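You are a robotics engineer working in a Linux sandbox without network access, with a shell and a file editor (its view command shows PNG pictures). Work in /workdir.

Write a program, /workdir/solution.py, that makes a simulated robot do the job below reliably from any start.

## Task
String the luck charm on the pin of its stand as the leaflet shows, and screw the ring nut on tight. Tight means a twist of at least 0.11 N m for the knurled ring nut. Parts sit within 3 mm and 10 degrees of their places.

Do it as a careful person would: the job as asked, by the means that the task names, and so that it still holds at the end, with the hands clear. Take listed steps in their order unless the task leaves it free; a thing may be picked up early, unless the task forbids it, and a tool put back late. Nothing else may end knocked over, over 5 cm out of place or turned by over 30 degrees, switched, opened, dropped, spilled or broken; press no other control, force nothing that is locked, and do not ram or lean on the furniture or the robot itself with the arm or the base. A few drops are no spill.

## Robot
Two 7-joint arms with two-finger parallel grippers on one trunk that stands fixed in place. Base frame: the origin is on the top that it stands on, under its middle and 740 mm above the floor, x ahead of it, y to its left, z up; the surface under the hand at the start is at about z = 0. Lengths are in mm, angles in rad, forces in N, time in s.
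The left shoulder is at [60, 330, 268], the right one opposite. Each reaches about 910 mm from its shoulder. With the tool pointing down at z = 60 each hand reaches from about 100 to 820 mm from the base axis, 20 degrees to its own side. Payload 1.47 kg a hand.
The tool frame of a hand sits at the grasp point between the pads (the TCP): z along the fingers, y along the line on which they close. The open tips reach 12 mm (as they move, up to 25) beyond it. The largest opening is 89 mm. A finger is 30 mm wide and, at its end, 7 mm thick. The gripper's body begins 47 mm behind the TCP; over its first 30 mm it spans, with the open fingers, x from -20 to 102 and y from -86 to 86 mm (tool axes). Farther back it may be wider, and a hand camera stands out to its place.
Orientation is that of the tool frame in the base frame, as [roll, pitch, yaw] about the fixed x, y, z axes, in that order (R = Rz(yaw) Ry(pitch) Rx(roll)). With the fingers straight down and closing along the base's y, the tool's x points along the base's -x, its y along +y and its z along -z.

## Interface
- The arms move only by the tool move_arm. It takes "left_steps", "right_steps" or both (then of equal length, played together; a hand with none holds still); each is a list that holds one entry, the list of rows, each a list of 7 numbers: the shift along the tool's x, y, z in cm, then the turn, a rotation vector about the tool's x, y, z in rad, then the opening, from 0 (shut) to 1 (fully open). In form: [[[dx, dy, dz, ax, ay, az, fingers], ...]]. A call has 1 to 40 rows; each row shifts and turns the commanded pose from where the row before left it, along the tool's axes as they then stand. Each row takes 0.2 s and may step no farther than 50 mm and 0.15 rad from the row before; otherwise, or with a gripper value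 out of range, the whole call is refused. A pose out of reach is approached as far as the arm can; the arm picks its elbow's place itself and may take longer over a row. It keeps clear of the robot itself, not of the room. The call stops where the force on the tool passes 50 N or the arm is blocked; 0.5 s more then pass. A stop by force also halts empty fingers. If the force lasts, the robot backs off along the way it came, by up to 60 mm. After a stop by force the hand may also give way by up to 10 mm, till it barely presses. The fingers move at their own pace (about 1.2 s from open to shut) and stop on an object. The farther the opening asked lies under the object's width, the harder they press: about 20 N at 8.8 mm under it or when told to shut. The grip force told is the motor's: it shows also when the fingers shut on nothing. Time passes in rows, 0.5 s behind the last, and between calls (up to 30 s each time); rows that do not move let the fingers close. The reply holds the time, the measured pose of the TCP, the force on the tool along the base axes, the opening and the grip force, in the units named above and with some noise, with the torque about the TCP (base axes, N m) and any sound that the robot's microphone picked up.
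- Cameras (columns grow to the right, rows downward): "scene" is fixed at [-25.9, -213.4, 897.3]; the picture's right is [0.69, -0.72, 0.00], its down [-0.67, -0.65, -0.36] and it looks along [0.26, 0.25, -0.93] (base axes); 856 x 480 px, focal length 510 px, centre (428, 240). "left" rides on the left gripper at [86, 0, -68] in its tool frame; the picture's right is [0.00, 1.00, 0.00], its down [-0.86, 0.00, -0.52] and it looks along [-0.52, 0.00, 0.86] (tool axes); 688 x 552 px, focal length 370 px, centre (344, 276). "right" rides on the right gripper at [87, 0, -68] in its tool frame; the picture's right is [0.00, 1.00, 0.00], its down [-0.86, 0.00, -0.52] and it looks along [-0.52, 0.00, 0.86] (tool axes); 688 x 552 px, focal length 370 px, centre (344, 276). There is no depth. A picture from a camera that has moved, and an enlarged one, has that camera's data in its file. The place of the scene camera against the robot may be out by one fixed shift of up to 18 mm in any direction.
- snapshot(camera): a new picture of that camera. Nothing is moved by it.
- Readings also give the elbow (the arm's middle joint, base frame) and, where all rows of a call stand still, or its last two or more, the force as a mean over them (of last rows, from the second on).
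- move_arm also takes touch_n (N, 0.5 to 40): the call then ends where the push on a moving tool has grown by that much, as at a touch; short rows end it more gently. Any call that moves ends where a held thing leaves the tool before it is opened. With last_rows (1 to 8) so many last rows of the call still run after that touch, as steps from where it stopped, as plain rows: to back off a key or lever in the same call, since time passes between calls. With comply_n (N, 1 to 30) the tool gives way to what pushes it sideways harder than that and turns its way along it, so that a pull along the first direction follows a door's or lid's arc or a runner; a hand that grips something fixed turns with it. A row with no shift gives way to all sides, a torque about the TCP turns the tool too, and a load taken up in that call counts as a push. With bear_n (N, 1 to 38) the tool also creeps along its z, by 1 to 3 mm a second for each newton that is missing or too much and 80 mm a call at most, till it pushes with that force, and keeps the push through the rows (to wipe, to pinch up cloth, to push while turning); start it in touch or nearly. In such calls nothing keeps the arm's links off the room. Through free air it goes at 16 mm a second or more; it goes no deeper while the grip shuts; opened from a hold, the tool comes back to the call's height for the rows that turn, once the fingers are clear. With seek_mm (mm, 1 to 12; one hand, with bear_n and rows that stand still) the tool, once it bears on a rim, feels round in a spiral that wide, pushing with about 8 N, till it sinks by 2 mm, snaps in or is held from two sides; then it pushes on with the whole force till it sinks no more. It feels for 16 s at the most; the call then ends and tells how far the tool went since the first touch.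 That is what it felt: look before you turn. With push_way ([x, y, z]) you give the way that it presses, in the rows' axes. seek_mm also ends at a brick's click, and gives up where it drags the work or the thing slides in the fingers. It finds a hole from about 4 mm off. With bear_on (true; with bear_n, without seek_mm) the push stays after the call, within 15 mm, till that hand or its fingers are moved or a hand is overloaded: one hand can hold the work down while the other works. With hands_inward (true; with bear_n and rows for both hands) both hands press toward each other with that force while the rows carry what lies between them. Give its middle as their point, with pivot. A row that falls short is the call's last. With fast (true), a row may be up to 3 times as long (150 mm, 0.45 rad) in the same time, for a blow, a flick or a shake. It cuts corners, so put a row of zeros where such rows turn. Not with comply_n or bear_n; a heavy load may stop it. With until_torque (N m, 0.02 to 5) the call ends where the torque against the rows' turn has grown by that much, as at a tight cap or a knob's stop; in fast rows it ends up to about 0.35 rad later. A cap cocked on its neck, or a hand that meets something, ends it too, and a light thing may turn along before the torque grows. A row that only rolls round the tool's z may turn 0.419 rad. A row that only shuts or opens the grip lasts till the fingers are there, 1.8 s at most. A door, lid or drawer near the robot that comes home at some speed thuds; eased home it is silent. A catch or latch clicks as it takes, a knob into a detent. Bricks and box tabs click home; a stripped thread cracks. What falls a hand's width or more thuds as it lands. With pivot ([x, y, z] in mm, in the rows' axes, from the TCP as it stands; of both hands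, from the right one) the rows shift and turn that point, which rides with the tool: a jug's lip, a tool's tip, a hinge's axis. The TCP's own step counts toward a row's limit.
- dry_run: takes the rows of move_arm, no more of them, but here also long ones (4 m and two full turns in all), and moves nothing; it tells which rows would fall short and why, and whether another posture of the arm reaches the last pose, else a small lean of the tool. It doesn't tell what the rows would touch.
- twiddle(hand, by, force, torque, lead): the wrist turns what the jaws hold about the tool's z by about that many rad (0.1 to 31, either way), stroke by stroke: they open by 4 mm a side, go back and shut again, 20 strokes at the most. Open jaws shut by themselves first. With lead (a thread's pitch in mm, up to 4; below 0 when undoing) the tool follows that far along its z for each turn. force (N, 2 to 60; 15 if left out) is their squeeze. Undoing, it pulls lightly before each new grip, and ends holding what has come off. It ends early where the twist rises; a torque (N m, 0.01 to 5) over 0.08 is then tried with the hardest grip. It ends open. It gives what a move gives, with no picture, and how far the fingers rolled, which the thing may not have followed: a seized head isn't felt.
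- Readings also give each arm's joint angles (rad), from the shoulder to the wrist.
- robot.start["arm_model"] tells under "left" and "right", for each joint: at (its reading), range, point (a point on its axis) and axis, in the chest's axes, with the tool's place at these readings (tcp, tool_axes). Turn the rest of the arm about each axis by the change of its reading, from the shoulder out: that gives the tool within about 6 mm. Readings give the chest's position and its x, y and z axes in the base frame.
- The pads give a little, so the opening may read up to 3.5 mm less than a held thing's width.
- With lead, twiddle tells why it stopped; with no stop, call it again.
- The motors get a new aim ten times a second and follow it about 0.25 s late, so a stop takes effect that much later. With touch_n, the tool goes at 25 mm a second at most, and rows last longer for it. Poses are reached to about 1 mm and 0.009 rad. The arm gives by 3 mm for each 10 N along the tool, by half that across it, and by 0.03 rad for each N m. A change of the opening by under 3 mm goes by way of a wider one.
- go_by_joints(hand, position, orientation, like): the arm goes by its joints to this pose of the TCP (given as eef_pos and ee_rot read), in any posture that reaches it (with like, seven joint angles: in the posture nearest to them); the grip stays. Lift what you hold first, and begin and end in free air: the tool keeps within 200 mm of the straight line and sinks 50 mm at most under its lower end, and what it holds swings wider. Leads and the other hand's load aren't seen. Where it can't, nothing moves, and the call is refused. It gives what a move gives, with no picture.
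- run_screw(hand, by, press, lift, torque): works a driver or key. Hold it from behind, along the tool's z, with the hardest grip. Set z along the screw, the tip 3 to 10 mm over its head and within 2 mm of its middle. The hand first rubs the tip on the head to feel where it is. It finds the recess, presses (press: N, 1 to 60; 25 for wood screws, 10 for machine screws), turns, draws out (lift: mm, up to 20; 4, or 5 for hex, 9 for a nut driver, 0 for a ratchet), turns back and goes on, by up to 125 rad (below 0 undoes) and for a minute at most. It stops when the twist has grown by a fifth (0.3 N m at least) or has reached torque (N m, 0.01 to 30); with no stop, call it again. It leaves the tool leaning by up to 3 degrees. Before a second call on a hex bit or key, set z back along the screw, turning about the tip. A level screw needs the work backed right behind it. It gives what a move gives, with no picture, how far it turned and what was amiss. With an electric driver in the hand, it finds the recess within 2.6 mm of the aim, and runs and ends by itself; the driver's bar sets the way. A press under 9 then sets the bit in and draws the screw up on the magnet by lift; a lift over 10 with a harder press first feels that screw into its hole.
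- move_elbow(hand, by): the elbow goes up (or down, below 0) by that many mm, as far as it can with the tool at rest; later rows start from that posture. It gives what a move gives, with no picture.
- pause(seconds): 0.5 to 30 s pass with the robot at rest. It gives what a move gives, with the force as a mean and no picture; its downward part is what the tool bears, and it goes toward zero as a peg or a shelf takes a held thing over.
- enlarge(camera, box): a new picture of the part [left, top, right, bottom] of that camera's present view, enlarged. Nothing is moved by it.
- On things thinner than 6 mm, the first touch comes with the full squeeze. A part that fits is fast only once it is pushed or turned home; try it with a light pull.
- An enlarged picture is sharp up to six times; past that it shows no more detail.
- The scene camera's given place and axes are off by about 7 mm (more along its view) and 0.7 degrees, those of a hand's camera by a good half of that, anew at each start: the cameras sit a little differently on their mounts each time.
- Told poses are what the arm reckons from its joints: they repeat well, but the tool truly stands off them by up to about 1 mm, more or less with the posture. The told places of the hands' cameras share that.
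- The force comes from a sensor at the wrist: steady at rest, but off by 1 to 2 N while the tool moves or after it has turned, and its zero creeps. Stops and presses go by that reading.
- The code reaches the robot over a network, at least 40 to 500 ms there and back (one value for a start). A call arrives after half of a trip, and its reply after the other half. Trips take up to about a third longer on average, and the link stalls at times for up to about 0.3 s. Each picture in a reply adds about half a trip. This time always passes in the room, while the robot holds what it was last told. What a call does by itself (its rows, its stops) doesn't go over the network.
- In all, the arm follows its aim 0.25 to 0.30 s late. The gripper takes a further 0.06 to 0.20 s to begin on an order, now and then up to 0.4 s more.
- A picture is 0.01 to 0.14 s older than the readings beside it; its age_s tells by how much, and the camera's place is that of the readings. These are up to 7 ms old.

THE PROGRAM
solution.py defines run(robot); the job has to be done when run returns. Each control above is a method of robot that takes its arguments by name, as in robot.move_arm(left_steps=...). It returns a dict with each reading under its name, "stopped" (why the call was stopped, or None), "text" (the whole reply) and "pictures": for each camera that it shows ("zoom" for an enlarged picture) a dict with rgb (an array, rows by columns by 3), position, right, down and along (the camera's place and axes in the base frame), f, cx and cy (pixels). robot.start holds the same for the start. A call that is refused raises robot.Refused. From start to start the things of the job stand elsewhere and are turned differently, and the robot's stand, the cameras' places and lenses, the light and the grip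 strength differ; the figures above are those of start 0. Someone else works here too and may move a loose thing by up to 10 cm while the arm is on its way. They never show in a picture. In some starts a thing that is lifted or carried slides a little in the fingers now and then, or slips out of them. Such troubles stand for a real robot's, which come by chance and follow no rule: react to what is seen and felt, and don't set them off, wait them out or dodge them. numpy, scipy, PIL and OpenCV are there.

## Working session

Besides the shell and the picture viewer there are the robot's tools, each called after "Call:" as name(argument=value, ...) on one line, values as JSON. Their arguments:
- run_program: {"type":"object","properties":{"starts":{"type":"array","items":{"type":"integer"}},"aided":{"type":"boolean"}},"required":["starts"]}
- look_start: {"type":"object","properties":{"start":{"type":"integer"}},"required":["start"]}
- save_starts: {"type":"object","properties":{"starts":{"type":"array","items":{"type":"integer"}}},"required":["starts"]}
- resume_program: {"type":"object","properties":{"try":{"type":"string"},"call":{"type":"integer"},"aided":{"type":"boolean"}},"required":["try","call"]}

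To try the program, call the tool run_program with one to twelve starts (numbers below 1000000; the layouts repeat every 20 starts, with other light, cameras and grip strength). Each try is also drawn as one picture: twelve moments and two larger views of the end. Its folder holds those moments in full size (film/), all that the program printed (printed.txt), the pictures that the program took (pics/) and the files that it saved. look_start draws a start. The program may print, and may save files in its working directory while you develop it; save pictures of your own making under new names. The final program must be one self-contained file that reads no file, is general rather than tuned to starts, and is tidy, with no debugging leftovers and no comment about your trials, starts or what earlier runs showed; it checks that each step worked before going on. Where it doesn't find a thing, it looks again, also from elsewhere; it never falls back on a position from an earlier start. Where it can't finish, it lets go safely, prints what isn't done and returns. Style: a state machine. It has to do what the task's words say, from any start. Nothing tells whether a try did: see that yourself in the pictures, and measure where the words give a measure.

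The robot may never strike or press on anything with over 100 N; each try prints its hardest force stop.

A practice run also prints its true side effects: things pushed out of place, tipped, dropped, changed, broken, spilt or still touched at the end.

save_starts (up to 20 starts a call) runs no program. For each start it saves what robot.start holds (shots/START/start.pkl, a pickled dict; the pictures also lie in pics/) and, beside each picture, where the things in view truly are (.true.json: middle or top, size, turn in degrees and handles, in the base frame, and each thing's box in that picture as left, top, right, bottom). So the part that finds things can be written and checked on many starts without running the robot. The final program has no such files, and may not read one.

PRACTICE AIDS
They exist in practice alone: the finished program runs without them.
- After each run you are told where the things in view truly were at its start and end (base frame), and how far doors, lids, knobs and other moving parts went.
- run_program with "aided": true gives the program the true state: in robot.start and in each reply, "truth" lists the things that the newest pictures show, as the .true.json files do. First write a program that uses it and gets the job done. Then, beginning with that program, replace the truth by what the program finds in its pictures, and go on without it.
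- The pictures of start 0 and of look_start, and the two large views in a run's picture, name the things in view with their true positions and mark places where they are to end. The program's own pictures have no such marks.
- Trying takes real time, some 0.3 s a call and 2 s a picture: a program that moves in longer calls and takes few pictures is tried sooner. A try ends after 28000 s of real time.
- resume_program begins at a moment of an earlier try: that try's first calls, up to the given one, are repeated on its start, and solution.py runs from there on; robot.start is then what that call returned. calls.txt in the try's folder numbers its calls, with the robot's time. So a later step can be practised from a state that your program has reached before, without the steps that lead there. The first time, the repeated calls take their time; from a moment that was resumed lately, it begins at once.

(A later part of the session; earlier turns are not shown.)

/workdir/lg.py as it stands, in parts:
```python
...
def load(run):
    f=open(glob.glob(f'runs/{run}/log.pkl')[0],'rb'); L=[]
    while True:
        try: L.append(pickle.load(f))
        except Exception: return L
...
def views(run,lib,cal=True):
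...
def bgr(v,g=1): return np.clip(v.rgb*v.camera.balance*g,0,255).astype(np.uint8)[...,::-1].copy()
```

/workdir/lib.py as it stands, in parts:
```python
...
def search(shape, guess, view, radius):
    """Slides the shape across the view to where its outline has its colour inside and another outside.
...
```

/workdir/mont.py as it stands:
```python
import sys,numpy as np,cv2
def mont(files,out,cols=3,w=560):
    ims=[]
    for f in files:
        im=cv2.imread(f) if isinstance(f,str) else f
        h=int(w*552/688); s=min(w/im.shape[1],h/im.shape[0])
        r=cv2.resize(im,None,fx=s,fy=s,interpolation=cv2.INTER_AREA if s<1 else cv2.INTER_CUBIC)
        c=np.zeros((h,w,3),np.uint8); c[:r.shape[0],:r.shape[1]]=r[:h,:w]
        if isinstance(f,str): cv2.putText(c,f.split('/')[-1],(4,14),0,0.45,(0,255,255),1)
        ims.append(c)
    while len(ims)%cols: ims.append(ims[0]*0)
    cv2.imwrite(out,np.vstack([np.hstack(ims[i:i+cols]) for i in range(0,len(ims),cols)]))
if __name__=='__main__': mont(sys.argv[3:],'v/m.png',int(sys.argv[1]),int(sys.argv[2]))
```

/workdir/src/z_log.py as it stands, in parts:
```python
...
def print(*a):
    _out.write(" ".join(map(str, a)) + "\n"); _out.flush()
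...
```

Call:
run_program(starts=[20,21,24,27,29,30], aided=true)

```text
start 20: the program ran to its end; ended at 1137 s after 720 calls; force stops 0; side effects: none; picture: runs/011_start20/film.png
truly, at the start (base frame, mm): stringing stand middle [245.0, -15.0, 106.0], turned 168.0 degrees; rosewood bead middle [367.0, 256.0, 9.0], turned -83.0 degrees; large brass coin middle [235.0, -150.0, 19.0], turned -90.0 degrees; jade disc middle [305.0, -150.0, 23.0], turned -90.0 degrees; lacquer bead middle [285.0, 221.0, 21.0], turned 12.0 degrees; jade disc middle [305.0, -225.0, 23.0], turned -90.0 degrees; large brass coin middle [235.0, -225.0, 19.0], turned -90.0 degrees; porcelain bead middle [173.0, 255.0, 9.0], turned 151.0 degrees; knurled ring nut middle [351.0, -90.0, 19.0], turned 176.0 degrees; luck charm leaflet middle [477.0, -54.0, 133.0], turned -90.0 degrees; amber bead middle [308.0, 149.0, 18.0], turned -92.0 degrees; coin board middle [270.0, -215.0, 11.0], turned -90.0 degrees; bead board middle [275.0, 215.0, 4.0], turned -92.0 degrees; onyx bead middle [243.0, 281.0, 17.0], turned -92.0 degrees
truly, at the end (base frame, mm): stringing stand middle [245.0, -15.0, 106.0], turned 168.0 degrees; large brass coin middle [169.0, 46.0, 1.0], turned -102.0 degrees; jade disc middle [245.0, -15.0, 143.0], turned -55.0 degrees; jade disc middle [245.0, -15.0, 178.0], turned -38.0 degrees; porcelain bead middle [173.0, 255.0, 9.0], turned 151.0 degrees; knurled ring nut middle [351.0, -90.0, 19.0], turned 176.0 degrees; onyx bead middle [243.0, 281.0, 17.0], turned -92.0 degrees; bead board middle [275.0, 215.0, 4.0], turned -92.0 degrees; coin board middle [271.0, -219.0, 11.0], turned -89.0 degrees; amber bead middle [308.0,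 149.0, 18.0], turned -92.0 degrees; luck charm leaflet middle [478.0, -54.0, 133.0], turned -90.0 degrees

start 21: the program ran to its end; ended at 851 s after 378 calls; force stops 0; side effects: none; picture: runs/011_start21/film.png
truly, at the start (base frame, mm): stringing stand middle [210.0, -61.0, 106.0], turned -95.0 degrees; rosewood bead middle [332.0, -105.0, 9.0], turned 29.0 degrees; large brass coin middle [235.0, -200.0, 19.0], turned -90.0 degrees; jade disc middle [305.0, -200.0, 23.0], turned -90.0 degrees; lacquer bead middle [264.0, 266.0, 13.0], turned -35.0 degrees; jade disc middle [305.0, -275.0, 23.0], turned -90.0 degrees; large brass coin middle [235.0, -275.0, 19.0], turned -90.0 degrees; porcelain bead middle [272.0, 121.0, 17.0], turned -115.0 degrees; knurled ring nut middle [162.0, -214.0, 19.0], turned -85.0 degrees; luck charm leaflet middle [473.0, -69.0, 133.0], turned -91.0 degrees; amber bead middle [307.0, 82.0, 18.0], turned -89.0 degrees; bead board middle [270.0, 146.0, 4.0], turned -89.0 degrees; coin board middle [270.0, -265.0, 11.0], turned -90.0 degrees; onyx bead middle [234.0, 210.0, 17.0], turned -89.0 degrees
truly, at the end (base frame, mm): stringing stand middle [210.0, -61.0, 106.0], turned -95.0 degrees; jade disc middle [210.0, -61.0, 143.0], turned -39.0 degrees; lacquer bead middle [211.0, -61.0, 160.0], turned -5.0 degrees; jade disc middle [211.0, -60.0, 178.0], turned -51.0 degrees; large brass coin middle [211.0, -61.0, 184.0], turned -63.0 degrees; porcelain bead middle [211.0, -60.0, 193.0], turned -143.0 degrees; knurled ring nut middle [210.0, -61.0, 221.0], turned -86.0 degrees; onyx bead middle [234.0, 210.0, 17.0], turned -89.0 degrees; coin board middle [270.0, -265.0, 11.0], turned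 -90.0 degrees; bead board middle [270.0, 146.0, 4.0], turned -89.0 degrees; amber bead middle [307.0, 82.0, 18.0], turned -89.0 degrees; luck charm leaflet middle [473.0, -69.0, 133.0], turned -91.0 degrees

start 24: the program ran to its end; ended at 634 s after 334 calls; force stops 0; side effects: none; picture: runs/011_start24/film.png
truly, at the start (base frame, mm): stringing stand middle [239.0, -16.0, 106.0], turned -96.0 degrees; rosewood bead middle [204.0, 208.0, 17.0], turned -104.0 degrees; large brass coin middle [235.0, -150.0, 19.0], turned -90.0 degrees; jade disc middle [305.0, -150.0, 23.0], turned -90.0 degrees; lacquer bead middle [297.0, 263.0, 21.0], turned -119.0 degrees; jade disc middle [305.0, -225.0, 23.0], turned -90.0 degrees; large brass coin middle [235.0, -225.0, 19.0], turned -90.0 degrees; porcelain bead middle [349.0, 75.0, 9.0], turned 36.0 degrees; knurled ring nut middle [353.0, -2.0, 19.0], turned -69.0 degrees; luck charm leaflet middle [480.0, -15.0, 133.0], turned -90.0 degrees; coin board middle [270.0, -215.0, 11.0], turned -90.0 degrees; amber bead middle [301.0, 165.0, 18.0], turned -77.0 degrees; bead board middle [253.0, 221.0, 4.0], turned -77.0 degrees; onyx bead middle [204.0, 277.0, 17.0], turned -77.0 degrees
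truly, at the end (base frame, mm): stringing stand middle [239.0, -16.0, 106.0], turned -96.0 degrees; rosewood bead middle [240.0, -15.0, 127.0], turned -138.0 degrees; lacquer bead middle [239.0, -16.0, 160.0], turned -179.0 degrees; jade disc middle [239.0, -15.0, 178.0], turned -41.0 degrees; large brass coin middle [239.0, -15.0, 184.0], turned -49.0 degrees; porcelain bead middle [240.0, -15.0, 193.0], turned 48.0 degrees; knurled ring nut middle [239.0, -16.0, 221.0], turned -83.0 degrees; onyx bead middle [204.0, 277.0, 17.0], turned -77.0 degrees; bead board middle [253.0, 221.0, 4.0], turned -77.0 degrees; coin board middle [270.0, -215.0, 11.0], turned -90.0 degrees; amber bead middle [301.0, 165.0, 18.0], turned -77.0 degrees; luck charm leaflet middle [480.0, -15.0, 133.0], turned -90.0 degrees

start 27: the program ran to its end; ended at 753 s after 367 calls; force stops 0; side effects: none; picture: runs/011_start27/film.png
truly, at the start (base frame, mm): stringing stand middle [189.0, -124.0, 106.0], turned -93.0 degrees; rosewood bead middle [77.0, -17.0, 9.0], turned -108.0 degrees; large brass coin middle [185.0, -250.0, 19.0], turned -90.0 degrees; jade disc middle [255.0, -250.0, 23.0], turned -90.0 degrees; lacquer bead middle [337.0, 164.0, 13.0], turned 123.0 degrees; jade disc middle [255.0, -325.0, 23.0], turned -90.0 degrees; large brass coin middle [185.0, -325.0, 19.0], turned -90.0 degrees; porcelain bead middle [317.0, 248.0, 9.0], turned -9.0 degrees; knurled ring nut middle [272.0, -403.0, 27.0], turned 141.0 degrees; luck charm leaflet middle [419.0, -108.0, 133.0], turned -91.0 degrees; amber bead middle [238.0, 34.0, 18.0], turned -90.0 degrees; bead board middle [203.0, 99.0, 4.0], turned -90.0 degrees; coin board middle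 [220.0, -315.0, 11.0], turned -90.0 degrees
truly, at the end (base frame, mm): stringing stand middle [189.0, -124.0, 106.0], turned -93.0 degrees; rosewood bead middle [190.0, -124.0, 127.0], turned -68.0 degrees; jade disc middle [190.0, -124.0, 143.0], turned -53.0 degrees; lacquer bead middle [190.0, -125.0, 160.0], turned 155.0 degrees; jade disc middle [189.0, -125.0, 178.0], turned -43.0 degrees; large brass coin middle [189.0, -125.0, 184.0], turned -52.0 degrees; porcelain bead middle [190.0, -125.0, 193.0], turned 9.0 degrees; knurled ring nut middle [189.0, -124.0, 221.0], turned 178.0 degrees; coin board middle [220.0, -315.0, 11.0], turned -90.0 degrees; bead board middle [203.0, 99.0, 4.0], turned -90.0 degrees; amber bead middle [238.0, 34.0, 18.0], turned -90.0 degrees; luck charm leaflet middle [419.0, -108.0, 133.0], turned -91.0 degrees

start 29: the program ran to its end; ended at 207 s after 142 calls; force stops 0; side effects: none; picture: runs/011_start29/film.png
truly, at the start (base frame, mm): stringing stand middle [226.0, 188.0, 106.0], turned 101.0 degrees; rosewood bead middle [167.0, 457.0, 9.0], turned -132.0 degrees; large brass coin middle [235.0, 50.0, 19.0], turned -90.0 degrees; jade disc middle [305.0, 50.0, 23.0], turned -90.0 degrees; lacquer bead middle [339.0, 196.0, 13.0], turned 94.0 degrees; jade disc middle [305.0, -25.0, 23.0], turned -90.0 degrees; large brass coin middle [235.0, -25.0, 19.0], turned -90.0 degrees; porcelain bead middle [213.0, 395.0, 17.0], turned -62.0 degrees; knurled ring nut middle [360.0, -188.0, 19.0], turned -33.0 degrees; luck charm leaflet middle [476.0, 194.0, 133.0], turned -89.0 degrees; amber bead middle [317.0, 335.0, 18.0], turned -89.0 degrees; coin board middle [270.0, -15.0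, 11.0], turned -90.0 degrees; bead board middle [281.0, 400.0, 4.0], turned -89.0 degrees; onyx bead middle [245.0, 464.0, 17.0], turned -89.0 degrees
truly, at the end (base frame, mm): stringing stand middle [226.0, 188.0, 106.0], turned 101.0 degrees; large brass coin middle [235.0, 50.0, 19.0], turned -90.0 degrees; jade disc middle [305.0, 50.0, 23.0], turned -90.0 degrees; lacquer bead middle [339.0, 196.0, 13.0], turned 94.0 degrees; jade disc middle [305.0, -25.0, 23.0], turned -90.0 degrees; large brass coin middle [235.0, -25.0, 19.0], turned -90.0 degrees; porcelain bead middle [213.0, 395.0, 17.0], turned -62.0 degrees; knurled ring nut middle [360.0, -188.0, 19.0], turned -33.0 degrees; amber bead middle [317.0, 335.0, 18.0], turned -89.0 degrees; bead board middle [281.0, 400.0, 4.0], turned -89.0 degrees; luck charm leaflet middle [476.0, 194.0, 133.0], turned -89.0 degrees; coin board middle [270.0, -15.0, 11.0], turned -90.0 degrees

start 30: the program ran to its end; ended at 788 s after 389 calls; force stops 0; side effects: none; picture: runs/011_start30/film.png
truly, at the start (base frame, mm): stringing stand middle [152.0, -15.0, 106.0], turned 18.0 degrees; rosewood bead middle [165.0, 300.0, 9.0], turned 19.0 degrees; large brass coin middle [185.0, -150.0, 19.0], turned -90.0 degrees; jade disc middle [255.0, -150.0, 23.0], turned -90.0 degrees; lacquer bead middle [207.0, 386.0, 13.0], turned 40.0 degrees; jade disc middle [255.0, -225.0, 23.0], turned -90.0 degrees; large brass coin middle [185.0, -225.0, 19.0], turned -90.0 degrees; porcelain bead middle [305.0, 320.0, 9.0], turned 79.0 degrees; knurled ring nut middle [139.0, -203.0, 19.0], turned 102.0 degrees; luck charm leaflet middle [415.0, -10.0, 133.0], turned -91.0 degrees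; amber bead middle [255.0, 120.0, 18.0], turned -90.0 degrees; bead board middle [220.0, 185.0, 4.0], turned -90.0 degrees; coin board middle [220.0, -215.0, 11.0], turned -90.0 degrees; onyx bead middle [185.0, 250.0, 17.0], turned -90.0 degrees
truly, at the end (base frame, mm): stringing stand middle [152.0, -15.0, 106.0], turned 18.0 degrees; rosewood bead middle [152.0, -15.0, 127.0], turned 63.0 degrees; jade disc middle [151.0, -15.0, 143.0], turned -36.0 degrees; lacquer bead middle [152.0, -15.0, 160.0], turned -5.0 degrees; jade disc middle [152.0, -14.0, 178.0], turned -29.0 degrees; large brass coin middle [152.0, -15.0, 184.0], turned -33.0 degrees; porcelain bead middle [151.0, -15.0, 193.0], turned 13.0 degrees; knurled ring nut middle [152.0, -15.0, 221.0], turned 67.0 degrees; onyx bead middle [185.0, 250.0, 17.0], turned -90.0 degrees; coin board middle [220.0, -215.0, 11.0], turned -90.0 degrees; bead board middle [220.0, 185.0, 4.0], turned -90.0 degrees; amber bead middle [255.0, 120.0, 18.0], turned -90.0 degrees; luck charm leaflet middle [415.0, -10.0, 133.0], turned -91.0 degrees
```

```bash
cd /workdir && cat > sm.py <<'E'
import sys,glob,re
for run in sorted(sum((glob.glob('runs/'+a+'*') for a in sys.argv[1:]),[])):
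    print('==',run); cur=None; o=''
    for l in open(run+'/out.txt'):
        l=l.rstrip(); w=l.split()
        if not w: continue
        if w[0]=='STATE':
            n=' '.join(w[2:])
            if n!=cur: print(o) if o else 0; o=' '+n[:4]+':'; cur=n
            if w[1] in('SURVEY','PUT_DOWN','GIVE_UP'): o+=' '+w[1]
        elif w[0]=='grasp': o+=' g(%s p%s o%s c%s)'%(w[1][0],w[-5],w[-4],w[-1]) if float(w[-1])>.3 else ' g'
        elif w[0]=='held' and float(w[-1])<.55: o+=' h'+w[-1]
        elif w[0]=='pin' and float(w[-1])<.75: o+=' p'+w[-1]
        elif w[0]=='PIN' and float(w[-1])>.25: o+=' P'+w[-1]
        elif w[0]=='depth': o+=' d%.1f'%float(w[1])
        elif w[0]=='on': o+=' s'+w[-1]
        elif w[0]=='HEIGHT': o+=' H%.1f/%.1f'%(float(w[1]),float(w[2]))
        elif w[0]=='Setback': o+=' !!'+l[l.index(' in ')+4:][:90]+'!!'
        elif w[0][0]=='#':
            if 'heard' in l: o+=' <%s %s>'%(w[0],re.search("heard: ([a-z, ]*)",l)[1])
        elif w[0] in('TORQUE','Not','The','Traceback','DROP','SKIP') or 'Error' in l: o+=' | '+l[:200]
    print(o)
E
python sm.py 011 | cut -c1-1500
```

```text
== runs/011_start20
 rose: SURVEY g h0.36 d7.5 s0.54 H-0.2/0.2
 bras: g <#82 thud> !!FIND_PIN: the right arm was stopped (right hand): the held thing left the tool; the comman!! SURVEY g g(r p0.0 o0 c1.34) !!PICK: the fingers have shut to 26 mm!! SURVEY g g(r p0.0 o0 c1.35) !!PICK: the fingers have shut to 27 mm!! SURVEY g g(r p0.0 o0 c1.37) <#245 thud> !!THREAD: the right arm was stopped in row 4 (right hand): the held thing left the tool; the!! SURVEY g d7.8 s0.87 H-1.0/0.1
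 jade: g d6.6 s0.64 H0.7/0.2
 lacq: g d6.8 s0.46 H-0.1/0.2
 jade: g d7.4 s0.69 H-0.1/0.1
 bras: g(l p0.0 o0 c1.37) !!FIND_PIN: the left arm was stopped in row 8 (left hand): the held thing left the tool; the!! SURVEY g(l p0.0 o0 c1.38) !!PICK: the left arm was stopped in row 5 (left hand): the held thing left the tool; the com!! SURVEY g(l p0.0 o4 c1.46) <#529 thud> !!FIND_PIN: the left arm was stopped (left hand): the held thing left the tool; the commande!! SURVEY !!APPROACH: no hand can get at it!! SURVEY !!APPROACH: no hand can get at it!! SURVEY !!APPROACH: no hand can get at it!! SURVEY !!APPROACH: no hand can get at it!! SURVEY !!APPROACH: no hand can get at it!! SURVEY !!APPROACH: no hand can get at it!! SURVEY !!APPROACH: no hand can get at it!! GIVE_UP | Not done: brass coin, porcelain bead, ring nut. The ring nut is not tight.
== runs/011_start21
 rose: SURVEY g d6.5 s0.53 H0.0/0.3
 bras: g d7.8 s0.81 H-0.5/0.0
 jade: g d7.2 s0.82 H-0.5/0.1
 lacq: g !!APPROACH: it is not where it was!! SURVEY g(l p-0.3 o0 c0.69) d1.7 d7.6 s0.39 H-1.0/0.2
 jade: g d7.3 s0.72 H0.3/0.2
 bras: g(r p-0.2 o0 c0.44) d7.4 s0.85 H0.2/0.1
 porc: g d7.3 s0.64 H0.7/0.1
 ring: g(r p-0.3 o7 c1.31) d6.5 s0.8 H4.0/0.0 s0.83 H-0.8/0.2 | TORQUE 7:0.09 14:0.08 21:0.09 28:0.09 35:0.07 47:0.09 54:0.09 61:0.09 70:0.08 77:0.08 84:0.08 94:0.09 101:0.09 108:0.09 117:0.09 124:0.07 | The luck charm is strung, and the ring nut is tight.
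== runs/011_start24
 rose: SURVEY g(l p-0.2 o4 c0.66) d7.3 s0.67 H-0.1/0.2
 bras: g d7.0 s0.76 H0.1/0.0
 jade: g P0.26 d7.3 s0.82 H-1.1/0.6
 lacq: g d8.2 s0.49 H-1.1/0.0
 jade: g d7.1 s0.7 H-1.2/0.2
 bras: g P0.28 d6.5 s0.82 H-0.3/0.1
 porc: g d7.3 s0.61 H1.1/0.1
 ring: g(r p0.1 o0 c1.66) d6.5 s0.86 H3.8/0.1 s0.86 H1.0/0.3 | TORQUE 0:0.00 11:0.09 18:0.08 25:0.06 32:0.07 42:0.10 50:0.07 57:0.09 67:0.09 74:0.10 81:0.08 90:0.08 100:0.08 107:0.09 114:0.09 121:0.08 | The luck charm is strung, and the ring nut is tight.
== runs/011_start27
 rose: SURVEY g(r p-0.3 o-10 c3.6) h0.53 d6.6 s0.56 H-1.3/0.4
 bras: g(r p0.4 o-4 c1.12) d6.0 s0.92 H1.3/0.2
 jade: g d7.4 s0.8 H0.9/0.3
 lacq: g d6.9 s0.48 H-1.4/0.1
 jade: g(r p-0.2 o0 c0.44) d7.0 s0.79 H0.8/0.2
 bras: g(r p-0.4 o4 c1.11) d6.6 s0.87 H0.8/0.2
 porc: g d7.2 s0.61 H-0.7/0.1
 ring: g P0.35 d6.0 s0.75 H3.7/0.0 s0.89 H-0.5/0.3 | TORQUE 7:0.03 16:0.05 23:0.04 30:0.06 37:0.05 44:0.02 51:0.02 61:0.05 70:0.06 77:0.03 84:0.07 91:0.03 101:0.04 108:0.03 117:0.04 124:0.03 | The luck charm is strung, and the ring nut is tight.
== runs/011_start29
 rose: SURVEY !!SURVEY: a hand camera could not be calibrated!! SURVEY !!SURVEY: a hand camera could not be calibrated!! SURVEY !!SURVEY: a hand camera could not be calibrated!! SURVEY !!SURVEY: a hand camera could not be calibrated!! SURVEY !!SURVEY: a hand camera could not be calibrated!! SURVEY !!SURVEY: a hand camera could not be calibrated!! SURVEY !!SURVEY: a hand camera could not be calibrated!! SURVEY !!SURVEY: a hand camera could not be calibrated!! SURVEY !!SURVEY: a hand camera could not be calibrated!! SURVEY !!SURVEY: a hand camera could not be calibrated!! GIVE_UP | Not done: rosewood bead, brass coin, jade disc, lacquer bead, jade disc, brass coin, porcelain bead, ring nut. The ring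 nut is not tight.
== runs/011_start30
 rose: SURVEY g(l p-0.4 o7 c3.22) !!APPROACH: it is not where it was!! SURVEY g(l p-0.2 o7 c0.8) d7.2 s0.52 H0.4/0.3
 bras: g d7.0 s0.77 H2.2/0.2
 jade: g d7.1 s0.78 H-0.5/0.2
 lacq: g(l p-0.3 o0 c0.69) d2.3 d7.1 s0.39 H0.1/0.1
 jade: g d7.6 s0.72 H-0.2/0.4
 bras: g(r p-0.2 o-4 c0.71) g(r p-0.2 o-4 c0.57) P0.35 d7.6 s0.81 H-0.6/0.0
 porc: g d7.7 s0.48 H-0.0/0.3
 ring: g(r p0.4 o-10 c1.95) d5.9 s0.76 H4.1/0.1 s0.77 H1.8/0.2 | TORQUE 7:0.07 14:0.07 22:0.07 30:0.05 37:0.06 44:0.06 51:0.06 58:0.06 67:0.04 74:0.07 86:0.04 95:0.06 102:0.04 111:0.03 117:0.06 125:0.08 | The luck charm is strung, and the ring nut is tight.
```

```bash
cd /workdir && for s in 21 24 27 30; do grep -E "^on pin|twiddle" runs/011_start$s/out.txt | sed -E "s/\{'by.*0.7\}//; s/'//g" | cut -c1-230; done; python - <<'E'
from lg import *
for s in (21,24,27,30):
    L=load(f'011_start{s}')
    print(s,[(i,t['centre'],t['yaw']) for i,(n,k,r,g) in enumerate(L) if g.startswith(('TIGHT','WITHD','INSPECT ring')) for t in r.get('truth') or [] if 'nut' in t['name']][-40::6])
E
grep -B7 -A1 "left the tool" runs/011_start20/out.txt | grep -v Setback | cut -c1-170
```

```text
on pin [0.53 0.08 0.11] [ 0. -0.  1.] 0.53
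on pin [-0.66  0.29  1.32] [-0.01 -0.    1.  ] 0.81
on pin [-0.9   0.45  1.75] [-0.01  0.01  1.  ] 0.82
on pin [ 0.84 -0.49  0.12] [0. 0. 1.] 0.39
on pin [0.14 0.65 1.17] [ 0.   -0.01  1.  ] 0.72
on pin [0.25 0.29 0.59] [ 0. -0.  1.] 0.85
on pin [-0.67 -0.49  1.9 ] [ 0. -0.  1.] 0.64
on pin [-0.07 -0.25  3.75] [0. 0. 1.] 0.8
   #350 700s twiddle r 0  [210.3, -60.8, 228.6] F [0.2, 0.0, -0.1] T 0.01 w 32.6 0.1 [ 0.2 -0.8  0.7  2.5  0.5  1.3  1.8] [fingers rolled: 14.992, strokes: 6]
   #352 760s twiddle r 0  [210.3, -60.3, 229.5] F [0.7, 0.3, -0.4] T 0.0 w 32.6 0.0 [ 0.4 -0.7  0.6  2.5  0.3  1.2  1.2] [fingers rolled: 14.992, strokes: 6]
   #354 800s twiddle r 0  [210.1, -60.8, 229.5] F [-1.7, -0.4, 0.9] T -0.01 w 32.6 0.1 [ 0.1 -0.8  0.8  2.5  0.5  1.3  2.3] [fingers rolled: 7.767, strokes: 5, stopped: the twist at the wrist rose to the torque asked for]
on pin [-0.35 -0.12 -0.54] [-0.  0.  1.] 0.83
on pin [ 0.22 -0.42  0.42] [0.   0.01 1.  ] 0.67
on pin [-0.21 -0.02  0.58] [0. 0. 1.] 0.76
on pin [-1.72  0.7   2.21] [ 0.01 -0.    1.  ] 0.82
on pin [-0.43 -0.38  0.03] [0.01 0.01 1.  ] 0.49
on pin [-1.06  0.45  0.93] [0.01 0.   1.  ] 0.7
on pin [-0.35  0.45  0.61] [0.01 0.   1.  ] 0.82
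on pin [-0.86 -0.08  2.49] [-0. -0.  1.] 0.61
on pin [-0.22  0.2   4.2 ] [-0.  0.  1.] 0.86
   #306 494s twiddle r 0  [239.2, -14.7, 231.5] F [0.4, -2.1, -0.4] T 0.01 w 32.6 0.2 [ 0.5 -0.4  0.5  2.4  0.2  1.1  0.4] [fingers rolled: 14.992, strokes: 6]
   #308 546s twiddle r 0  [238.8, -15.2, 230.2] F [-0.3, 1.4, 0.3] T 0.0 w 32.6 0.0 [ 0.  -0.6  0.9  2.4  0.5  1.2  2.7] [fingers rolled: 14.992, strokes: 6]
   #310 594s twiddle r 0  [239.6, -15.0, 229.3] F [0.2, -1.5, -0.3] T 0.0 w 32.6 0.1 [ 0.4 -0.4  0.5  2.4  0.2  1.1  0.9] [fingers rolled: 7.784, strokes: 5, stopped: the twist at the wrist rose to the torque asked for]
on pin [-1.06 -0.48 -0.47] [ 0.01 -0.    1.  ] 0.86
on pin [ 0.89 -0.43 -0.4 ] [-0.  0.  1.] 0.56
on pin [0.04 0.34 1.45] [-0. -0.  1.] 0.92
on pin [0.34 0.57 1.64] [ 0.   -0.01  1.  ] 0.8
on pin [ 0.59 -0.61  0.28] [-0. -0.  1.] 0.48
on pin [-0.43 -0.27  0.78] [-0.  0.  1.] 0.79
on pin [ 0.26 -0.35  0.51] [-0.01 -0.    1.  ] 0.87
on pin [ 0.72 -1.81  2.59] [0. 0. 1.] 0.61
on pin [-0.41  0.28  4.43] [-0.    0.01  1.  ] 0.75
   #339 602s twiddle r 0  [189.2, -125.1, 229.9] F [2.4, -4.7, -1.1] T -0.04 w 32.8 0.0 [ 0.3 -1.   0.5  2.7  0.4  1.4  0.6] [fingers rolled: 14.992, strokes: 6]
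   #341 655s twiddle r 0  [189.6, -125.1, 228.8] F [-2.4, 5.2, 0.9] T 0.0 w 32.8 0.2 [-0.1 -1.3  0.7  2.7  0.7  1.6  2.7] [fingers rolled: 14.992, strokes: 6]
   #343 705s twiddle r 0  [189.5, -125.1, 229.4] F [2.0, -3.2, -1.0] T -0.01 w 33.2 0.0 [ 0.2 -1.1  0.6  2.7  0.5  1.5  1.8] [fingers rolled: 8.919, strokes: 5, stopped: the twist at the wrist rose to the torque asked for]
on pin [ 0.55 -0.03 -0.27] [0.01 0.   1.  ] 0.89
on pin [0.24 0.63 0.43] [-0.  0.  1.] 0.52
on pin [0.58 0.32 0.55] [-0.01 -0.    1.  ] 0.77
on pin [-1.    0.05  1.74] [-0.  0.  1.] 0.78
on pin [-0.21  0.42 -0.54] [-0.    0.01  1.  ] 0.39
on pin [-0.12  0.86  0.66] [-0. -0.  1.] 0.72
on pin [0.11 0.99 0.8 ] [-0. -0.  1.] 0.81
on pin [ 0.15  1.19 -1.73] [-0.   -0.01  1.  ] 0.48
on pin [-0.26  0.21  4.87] [-0.01 -0.    1.  ] 0.76
   #361 646s twiddle r 0  [151.6, -15.5, 227.0] F [-2.5, -0.1, 0.4] T -0.01 w 33.7 0.1 [ 0.6 -0.6  0.6  2.5  0.3  1.2  0.3] [fingers rolled: 14.992, strokes: 6]
   #363 699s twiddle r 0  [151.4, -15.1, 226.8] F [0.7, 0.4, -0.3] T 0.02 w 33.7 0.0 [ 0.2 -0.9  0.9  2.5  0.6  1.3  2.5] [fingers rolled: 14.992, strokes: 6]
   #365 745s twiddle r 0  [151.3, -15.5, 228.6] F [-1.2, -0.1, 0.3] T -0.01 w 32.8 0.1 [ 0.7 -0.6  0.6  2.5  0.3  1.2  0.6] [fingers rolled: 7.906, strokes: 5, stopped: the twist at the wrist rose to the torque asked for]
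on pin [-0.46 -0.53  0.8 ] [0.01 0.01 1.  ] 0.77
21 [(346, [210.0, -61.0, 225.0], -50.0), (352, [210.0, -61.0, 221.0], 32.0), (358, [210.0, -61.0, 221.0], -82.0), (364, [210.0, -61.0, 221.0], -84.0), (370, [210.0, -61.0, 221.0], -85.0), (376, [210.0, -61.0, 221.0], -86.0)]
24 [(302, [239.0, -16.0, 225.0], -49.0), (308, [239.0, -16.0, 221.0], 32.0), (314, [239.0, -16.0, 221.0], -79.0), (320, [239.0, -16.0, 221.0], -80.0), (326, [239.0, -16.0, 221.0], -82.0), (332, [239.0, -16.0, 221.0], -83.0)]
27 [(335, [189.0, -124.0, 225.0], -148.0), (341, [189.0, -124.0, 221.0], -64.0), (347, [189.0, -124.0, 221.0], -178.0), (353, [189.0, -124.0, 221.0], -179.0), (359, [189.0, -124.0, 221.0], 179.0), (365, [189.0, -124.0, 221.0], 178.0)]
30 [(357, [152.0, -15.0, 225.0], 99.0), (363, [152.0, -15.0, 221.0], -179.0), (369, [152.0, -15.0, 221.0], 70.0), (375, [152.0, -15.0, 221.0], 69.0), (381, [152.0, -15.0, 221.0], 68.0), (387, [152.0, -15.0, 221.0], 67.0)]
   #78 enlarge {'camera': 'right'} 
held [ 1.    0.1  16.05] [ 0.   -0.01 -1.  ] 0.89
STATE FIND_PIN brass coin
   #79 dry_run  every row is in reach
   #80 dry_run  every row is in reach
   #81 dry_run  every row is in reach
   #82 125s move_arm r 11  [236.1, -151.5, 305.5] F [0.1, -0.1, 0.2] T 0.0 w 25.5 0.0 [ 0.1 -0.9  0.4  2.5  0.3  1.6 -2. ] ['heard: thud']
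   #83 126s go_by_joints r 0  [236.1, -151.4, 305.4] F [0.0, 0.0, -0.2] T 0.01 w 25.5 0.2 [ 0.1 -0.9  0.4  2.5  0.3  1.6 -2. ] ['stopped (right hand): the held thing left
STATE RECOVER brass coin
--
   #242 enlarge {'camera': 'right'} 
pin [245.13 -14.16 214.14] 0.93
   #243 389s move_arm r 6  [211.5, -55.5, 258.4] F [0.4, -0.2, -0.4] T 0.02 w 36.0 22.6 [ 0.7 -0.6  0.3  2.5  0.2  1.3 -1.5] 
   #244 enlarge {'camera': 'right'} 
pin [244.71 -14.36 214.04] 0.92
PIN [245.19 -14.48 213.63] 0.11
STATE THREAD brass coin
   #245 392s move_arm r 4  [246.4, -14.9, 259.5] F [0.1, -0.7, 0.0] T 0.0 w 26.4 0.1 [ 0.7 -0.4  0.3  2.3  0.1  1.2 -1.5] ['heard: thud', 'stopped in row 4 (right hand): 
STATE RECOVER brass coin
--
   #430 670s move_arm l 8  [382.7, 213.9, 48.6] F [-0.1, 0.1, -0.2] T 0.0 w 35.7 22.6 [ 0.2 -0.   0.1  2.7  0.   0.5  0.2] 
   #431 enlarge {'camera': 'left'} 
held [ 0.2  -0.53 22.74] [ 0.01  0.   -1.  ] 0.84
STATE FIND_PIN brass coin
   #432 dry_run  every row is in reach
   #433 dry_run  every row is in reach
   #434 dry_run  every row is in reach
   #435 673s move_arm l 12  [382.8, 213.8, 184.4] F [0.3, -0.2, 0.0] T 0.01 w 26.1 0.0 [ 0.2 -0.4  0.1  2.6  0.   1.   0.2] ['stopped in row 8 (left hand): the held thing
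STATE RECOVER brass coin
--
   #473 737s move_arm l 2  [383.0, 215.5, 71.2] F [0.0, 0.3, -0.1] T -0.01 w 46.7 0.0 [ 0.3 -0.1  0.   2.7  0.   0.6 -2.8] 
   #474 739s move_arm l 3 {'touch_n': 7.0} [382.1, 215.1, 33.7] F [0.0, -0.4, -0.1] T 0.01 w 46.7 0.1 [ 0.3  0.   0.   2.7  0.   0.4 -2.8] 
   #475 742s move_arm l 11 {'touch_n': 4.0} [383.6, 214.5, 23.5] F [-0.1, 0.3, 0.3] T 0.0 w 46.7 0.1 [ 0.3  0.   0.   2.7 -0.   0.4 -2.8] ["stopped in row 11 (left hand):
   #476 744s move_arm l 3 {'touch_n': 4.0} [383.4, 214.7, 23.4] F [-0.4, 0.0, 1.0] T -0.01 w 46.7 0.0 [ 0.3  0.   0.   2.7 -0.   0.4 -2.8] ["stopped in row 3 (left hand):
   #477 enlarge {'camera': 'left'} 
   #478 746s move_arm l 1  [384.3, 213.9, 25.0] F [-0.5, -1.1, 3.1] T 0.0 w 36.0 23.8 [ 0.3  0.   0.   2.7 -0.   0.4 -2.8] 
expected [ 1.59  1.35 23.9 ] [-0.  0. -1.]
   #479 747s move_arm l 8  [383.7, 214.5, 35.5] F [0.1, -0.1, 0.3] T 0.01 w 24.1 0.1 [ 0.3  0.   0.   2.7 -0.   0.4 -2.8] ['stopped in row 5 (left hand): the held thing l
STATE RECOVER brass coin
--
   #524 enlarge {'camera': 'left'} 
held [ 5.98 -0.08 22.87] [ 0.    0.01 -1.  ] 0.88
STATE FIND_PIN brass coin
   #525 dry_run  left hand would fall short: row 9, 10, 11, 12, 13, 14, 15, 16, 17, 18 (row 9: the arm would meet the robot's body; short by 13.0 mm and 0.07 rad; another
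   #526 dry_run  left hand would fall short: row 9, 10, 11, 12, 13, 14, 15, 16, 17, 18 (row 9: the arm would meet the robot's body; short by 19.0 mm and 0.087 rad; anothe
   #527 dry_run  left hand would fall short: row 9, 10, 11, 12, 13, 14, 15, 16, 17, 18 (row 9: the arm would meet the robot's body; short by 15.0 mm and 0.07 rad; another
   #528 820s move_arm l 12  [385.3, 216.8, 304.0] F [-0.2, -0.3, -0.2] T 0.0 w 35.7 23.6 [ 0.2 -0.5  0.1  2.3  0.1  1.3  2.8] 
   #529 822s go_by_joints l 0  [372.7, 190.2, 309.1] F [-0.2, -0.8, -0.2] T 0.02 w 23.5 0.1 [ 0.2 -0.5  0.2  2.3  0.1  1.3  2.3] ['heard: thud', 'stopped (left hand): the
STATE RECOVER brass coin
```

```bash
cd /workdir && grep -B9 "have shut to" runs/011_start20/out.txt | cut -c1-150; sed -n '/STATE WITHDRAW/,$p' runs/011_start27/out.txt | grep -o " T [-0-9.]*" | tr -d '\n'; echo;  sed -n '/STATE WITHDRAW/,$p' runs/011_start21/out.txt | grep -o " T [-0-9.]*" | tr -d '\n'; cat > t_x.py <<'E'
import lib,sys
from lg import *
from lib import *
from mont import mont
lib.DEBUG=lambda *a:0
L,A,V=views('011_start20',lib)
vs=[v for v in V if v.tag=='PICK brass coin']
print([v.n for v in vs])
mont([bgr(v,1.3) for v in vs[:12]],'v/m.png',4,460)
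E
python t_x.py
```

```text
   #126 dry_run  every row is in reach
STATE PICK brass coin
   #127 195s move_arm r 2  [210.1, -157.4, 78.9] F [-0.2, 0.3, 0.0] T 0.0 w 46.7 0.1 [ 0.3 -0.8  0.8  3.   0.7  0.9 -1.7] 
   #128 198s move_arm r 3 {'touch_n': 7.0} [210.7, -157.0, 45.5] F [-0.6, -0.5, 1.9] T 0.0 w 46.7 0.1 [ 0.4 -0.5  0.7  3.1  0.6  0.6 -1.6] ["stopped i
   #129 199s move_arm r 2 {'touch_n': 7.0} [212.3, -155.6, 44.2] F [2.2, -1.5, 6.4] T -0.06 w 47.6 1.9 [ 0.4 -0.5  0.7  3.1  0.6  0.6 -1.6] 
   #130 200s move_arm r 14 {'touch_n': 4.0} [213.3, -154.7, 43.8] F [0.1, -1.0, 2.5] T -0.01 w 47.3 0.2 [ 0.4 -0.5  0.7  3.1  0.6  0.5 -1.6] ["stopped
   #131 202s move_arm r 14 {'touch_n': 4.0} [213.8, -154.0, 43.6] F [-0.4, -0.4, 2.9] T -0.02 w 47.3 0.5 [ 0.4 -0.5  0.7  3.1  0.6  0.5 -1.6] ["stoppe
   #132 enlarge {'camera': 'right'} 
   #133 203s move_arm r 1  [215.5, -152.4, 46.5] F [2.7, -0.4, 6.4] T -0.01 w 26.4 1.2 [ 0.4 -0.5  0.7  3.1  0.6  0.5 -1.6] 
Setback with the brass coin in PICK: the fingers have shut to 26 mm
--
seen 0.0 [ 209.2  -155.99   11.57] [-0. -0.  1.] 0.84
   #177 dry_run  every row is in reach
STATE PICK brass coin
   #178 281s move_arm r 2  [210.7, -156.4, 78.8] F [0.3, 0.0, 0.0] T 0.0 w 47.3 0.0 [ 0.3 -0.7  0.7  3.   0.6  0.8 -2.2] 
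   #179 284s move_arm r 3 {'touch_n': 7.0} [210.5, -156.3, 42.1] F [-0.3, 0.0, 0.1] T 0.0 w 47.3 0.2 [ 0.4 -0.5  0.7  3.1  0.6  0.6 -2.1] 
   #180 287s move_arm r 12 {'touch_n': 4.0} [210.5, -156.3, 31.6] F [0.5, 0.0, 0.6] T 0.01 w 47.3 0.1 [ 0.4 -0.4  0.7  3.1  0.6  0.5 -2.1] ["stopped i
   #181 288s move_arm r 3 {'touch_n': 4.0} [211.0, -156.1, 31.6] F [-0.2, 0.5, -0.4] T -0.01 w 47.3 0.0 [ 0.4 -0.4  0.7  3.1  0.6  0.5 -2.1] ["stopped
   #182 enlarge {'camera': 'right'} 
   #183 290s move_arm r 1  [211.7, -153.9, 35.7] F [-2.8, 1.2, 10.3] T 0.03 w 26.7 1.9 [ 0.4 -0.4  0.6  3.1  0.6  0.5 -2.1] 
Setback with the brass coin in PICK: the fingers have shut to 27 mm
 T 0.01 T 0.02 T 0.03 T 0.06 T 0.08 T 0.07 T 0.09 T 0.08 T 0.05 T 0.05 T 0.08 T 0.09 T 0.06 T 0.1 T 0.06 T 0.07 T 0.06 T 0.07 T 0.06 T 0.0 T 0.01 T -0.02
 T 0.0 T -0.04 T -0.01 T 0.08 T 0.07 T 0.08 T 0.08 T 0.06 T 0.08 T 0.08 T 0.08 T 0.07 T 0.07 T 0.07 T 0.08 T 0.08 T 0.08 T 0.08 T 0.06 T 0.0 T 0.0 T -0.05[75, 78, 132, 182, 232, 235, 285, 288, 428, 431, 477, 521, 524]
```

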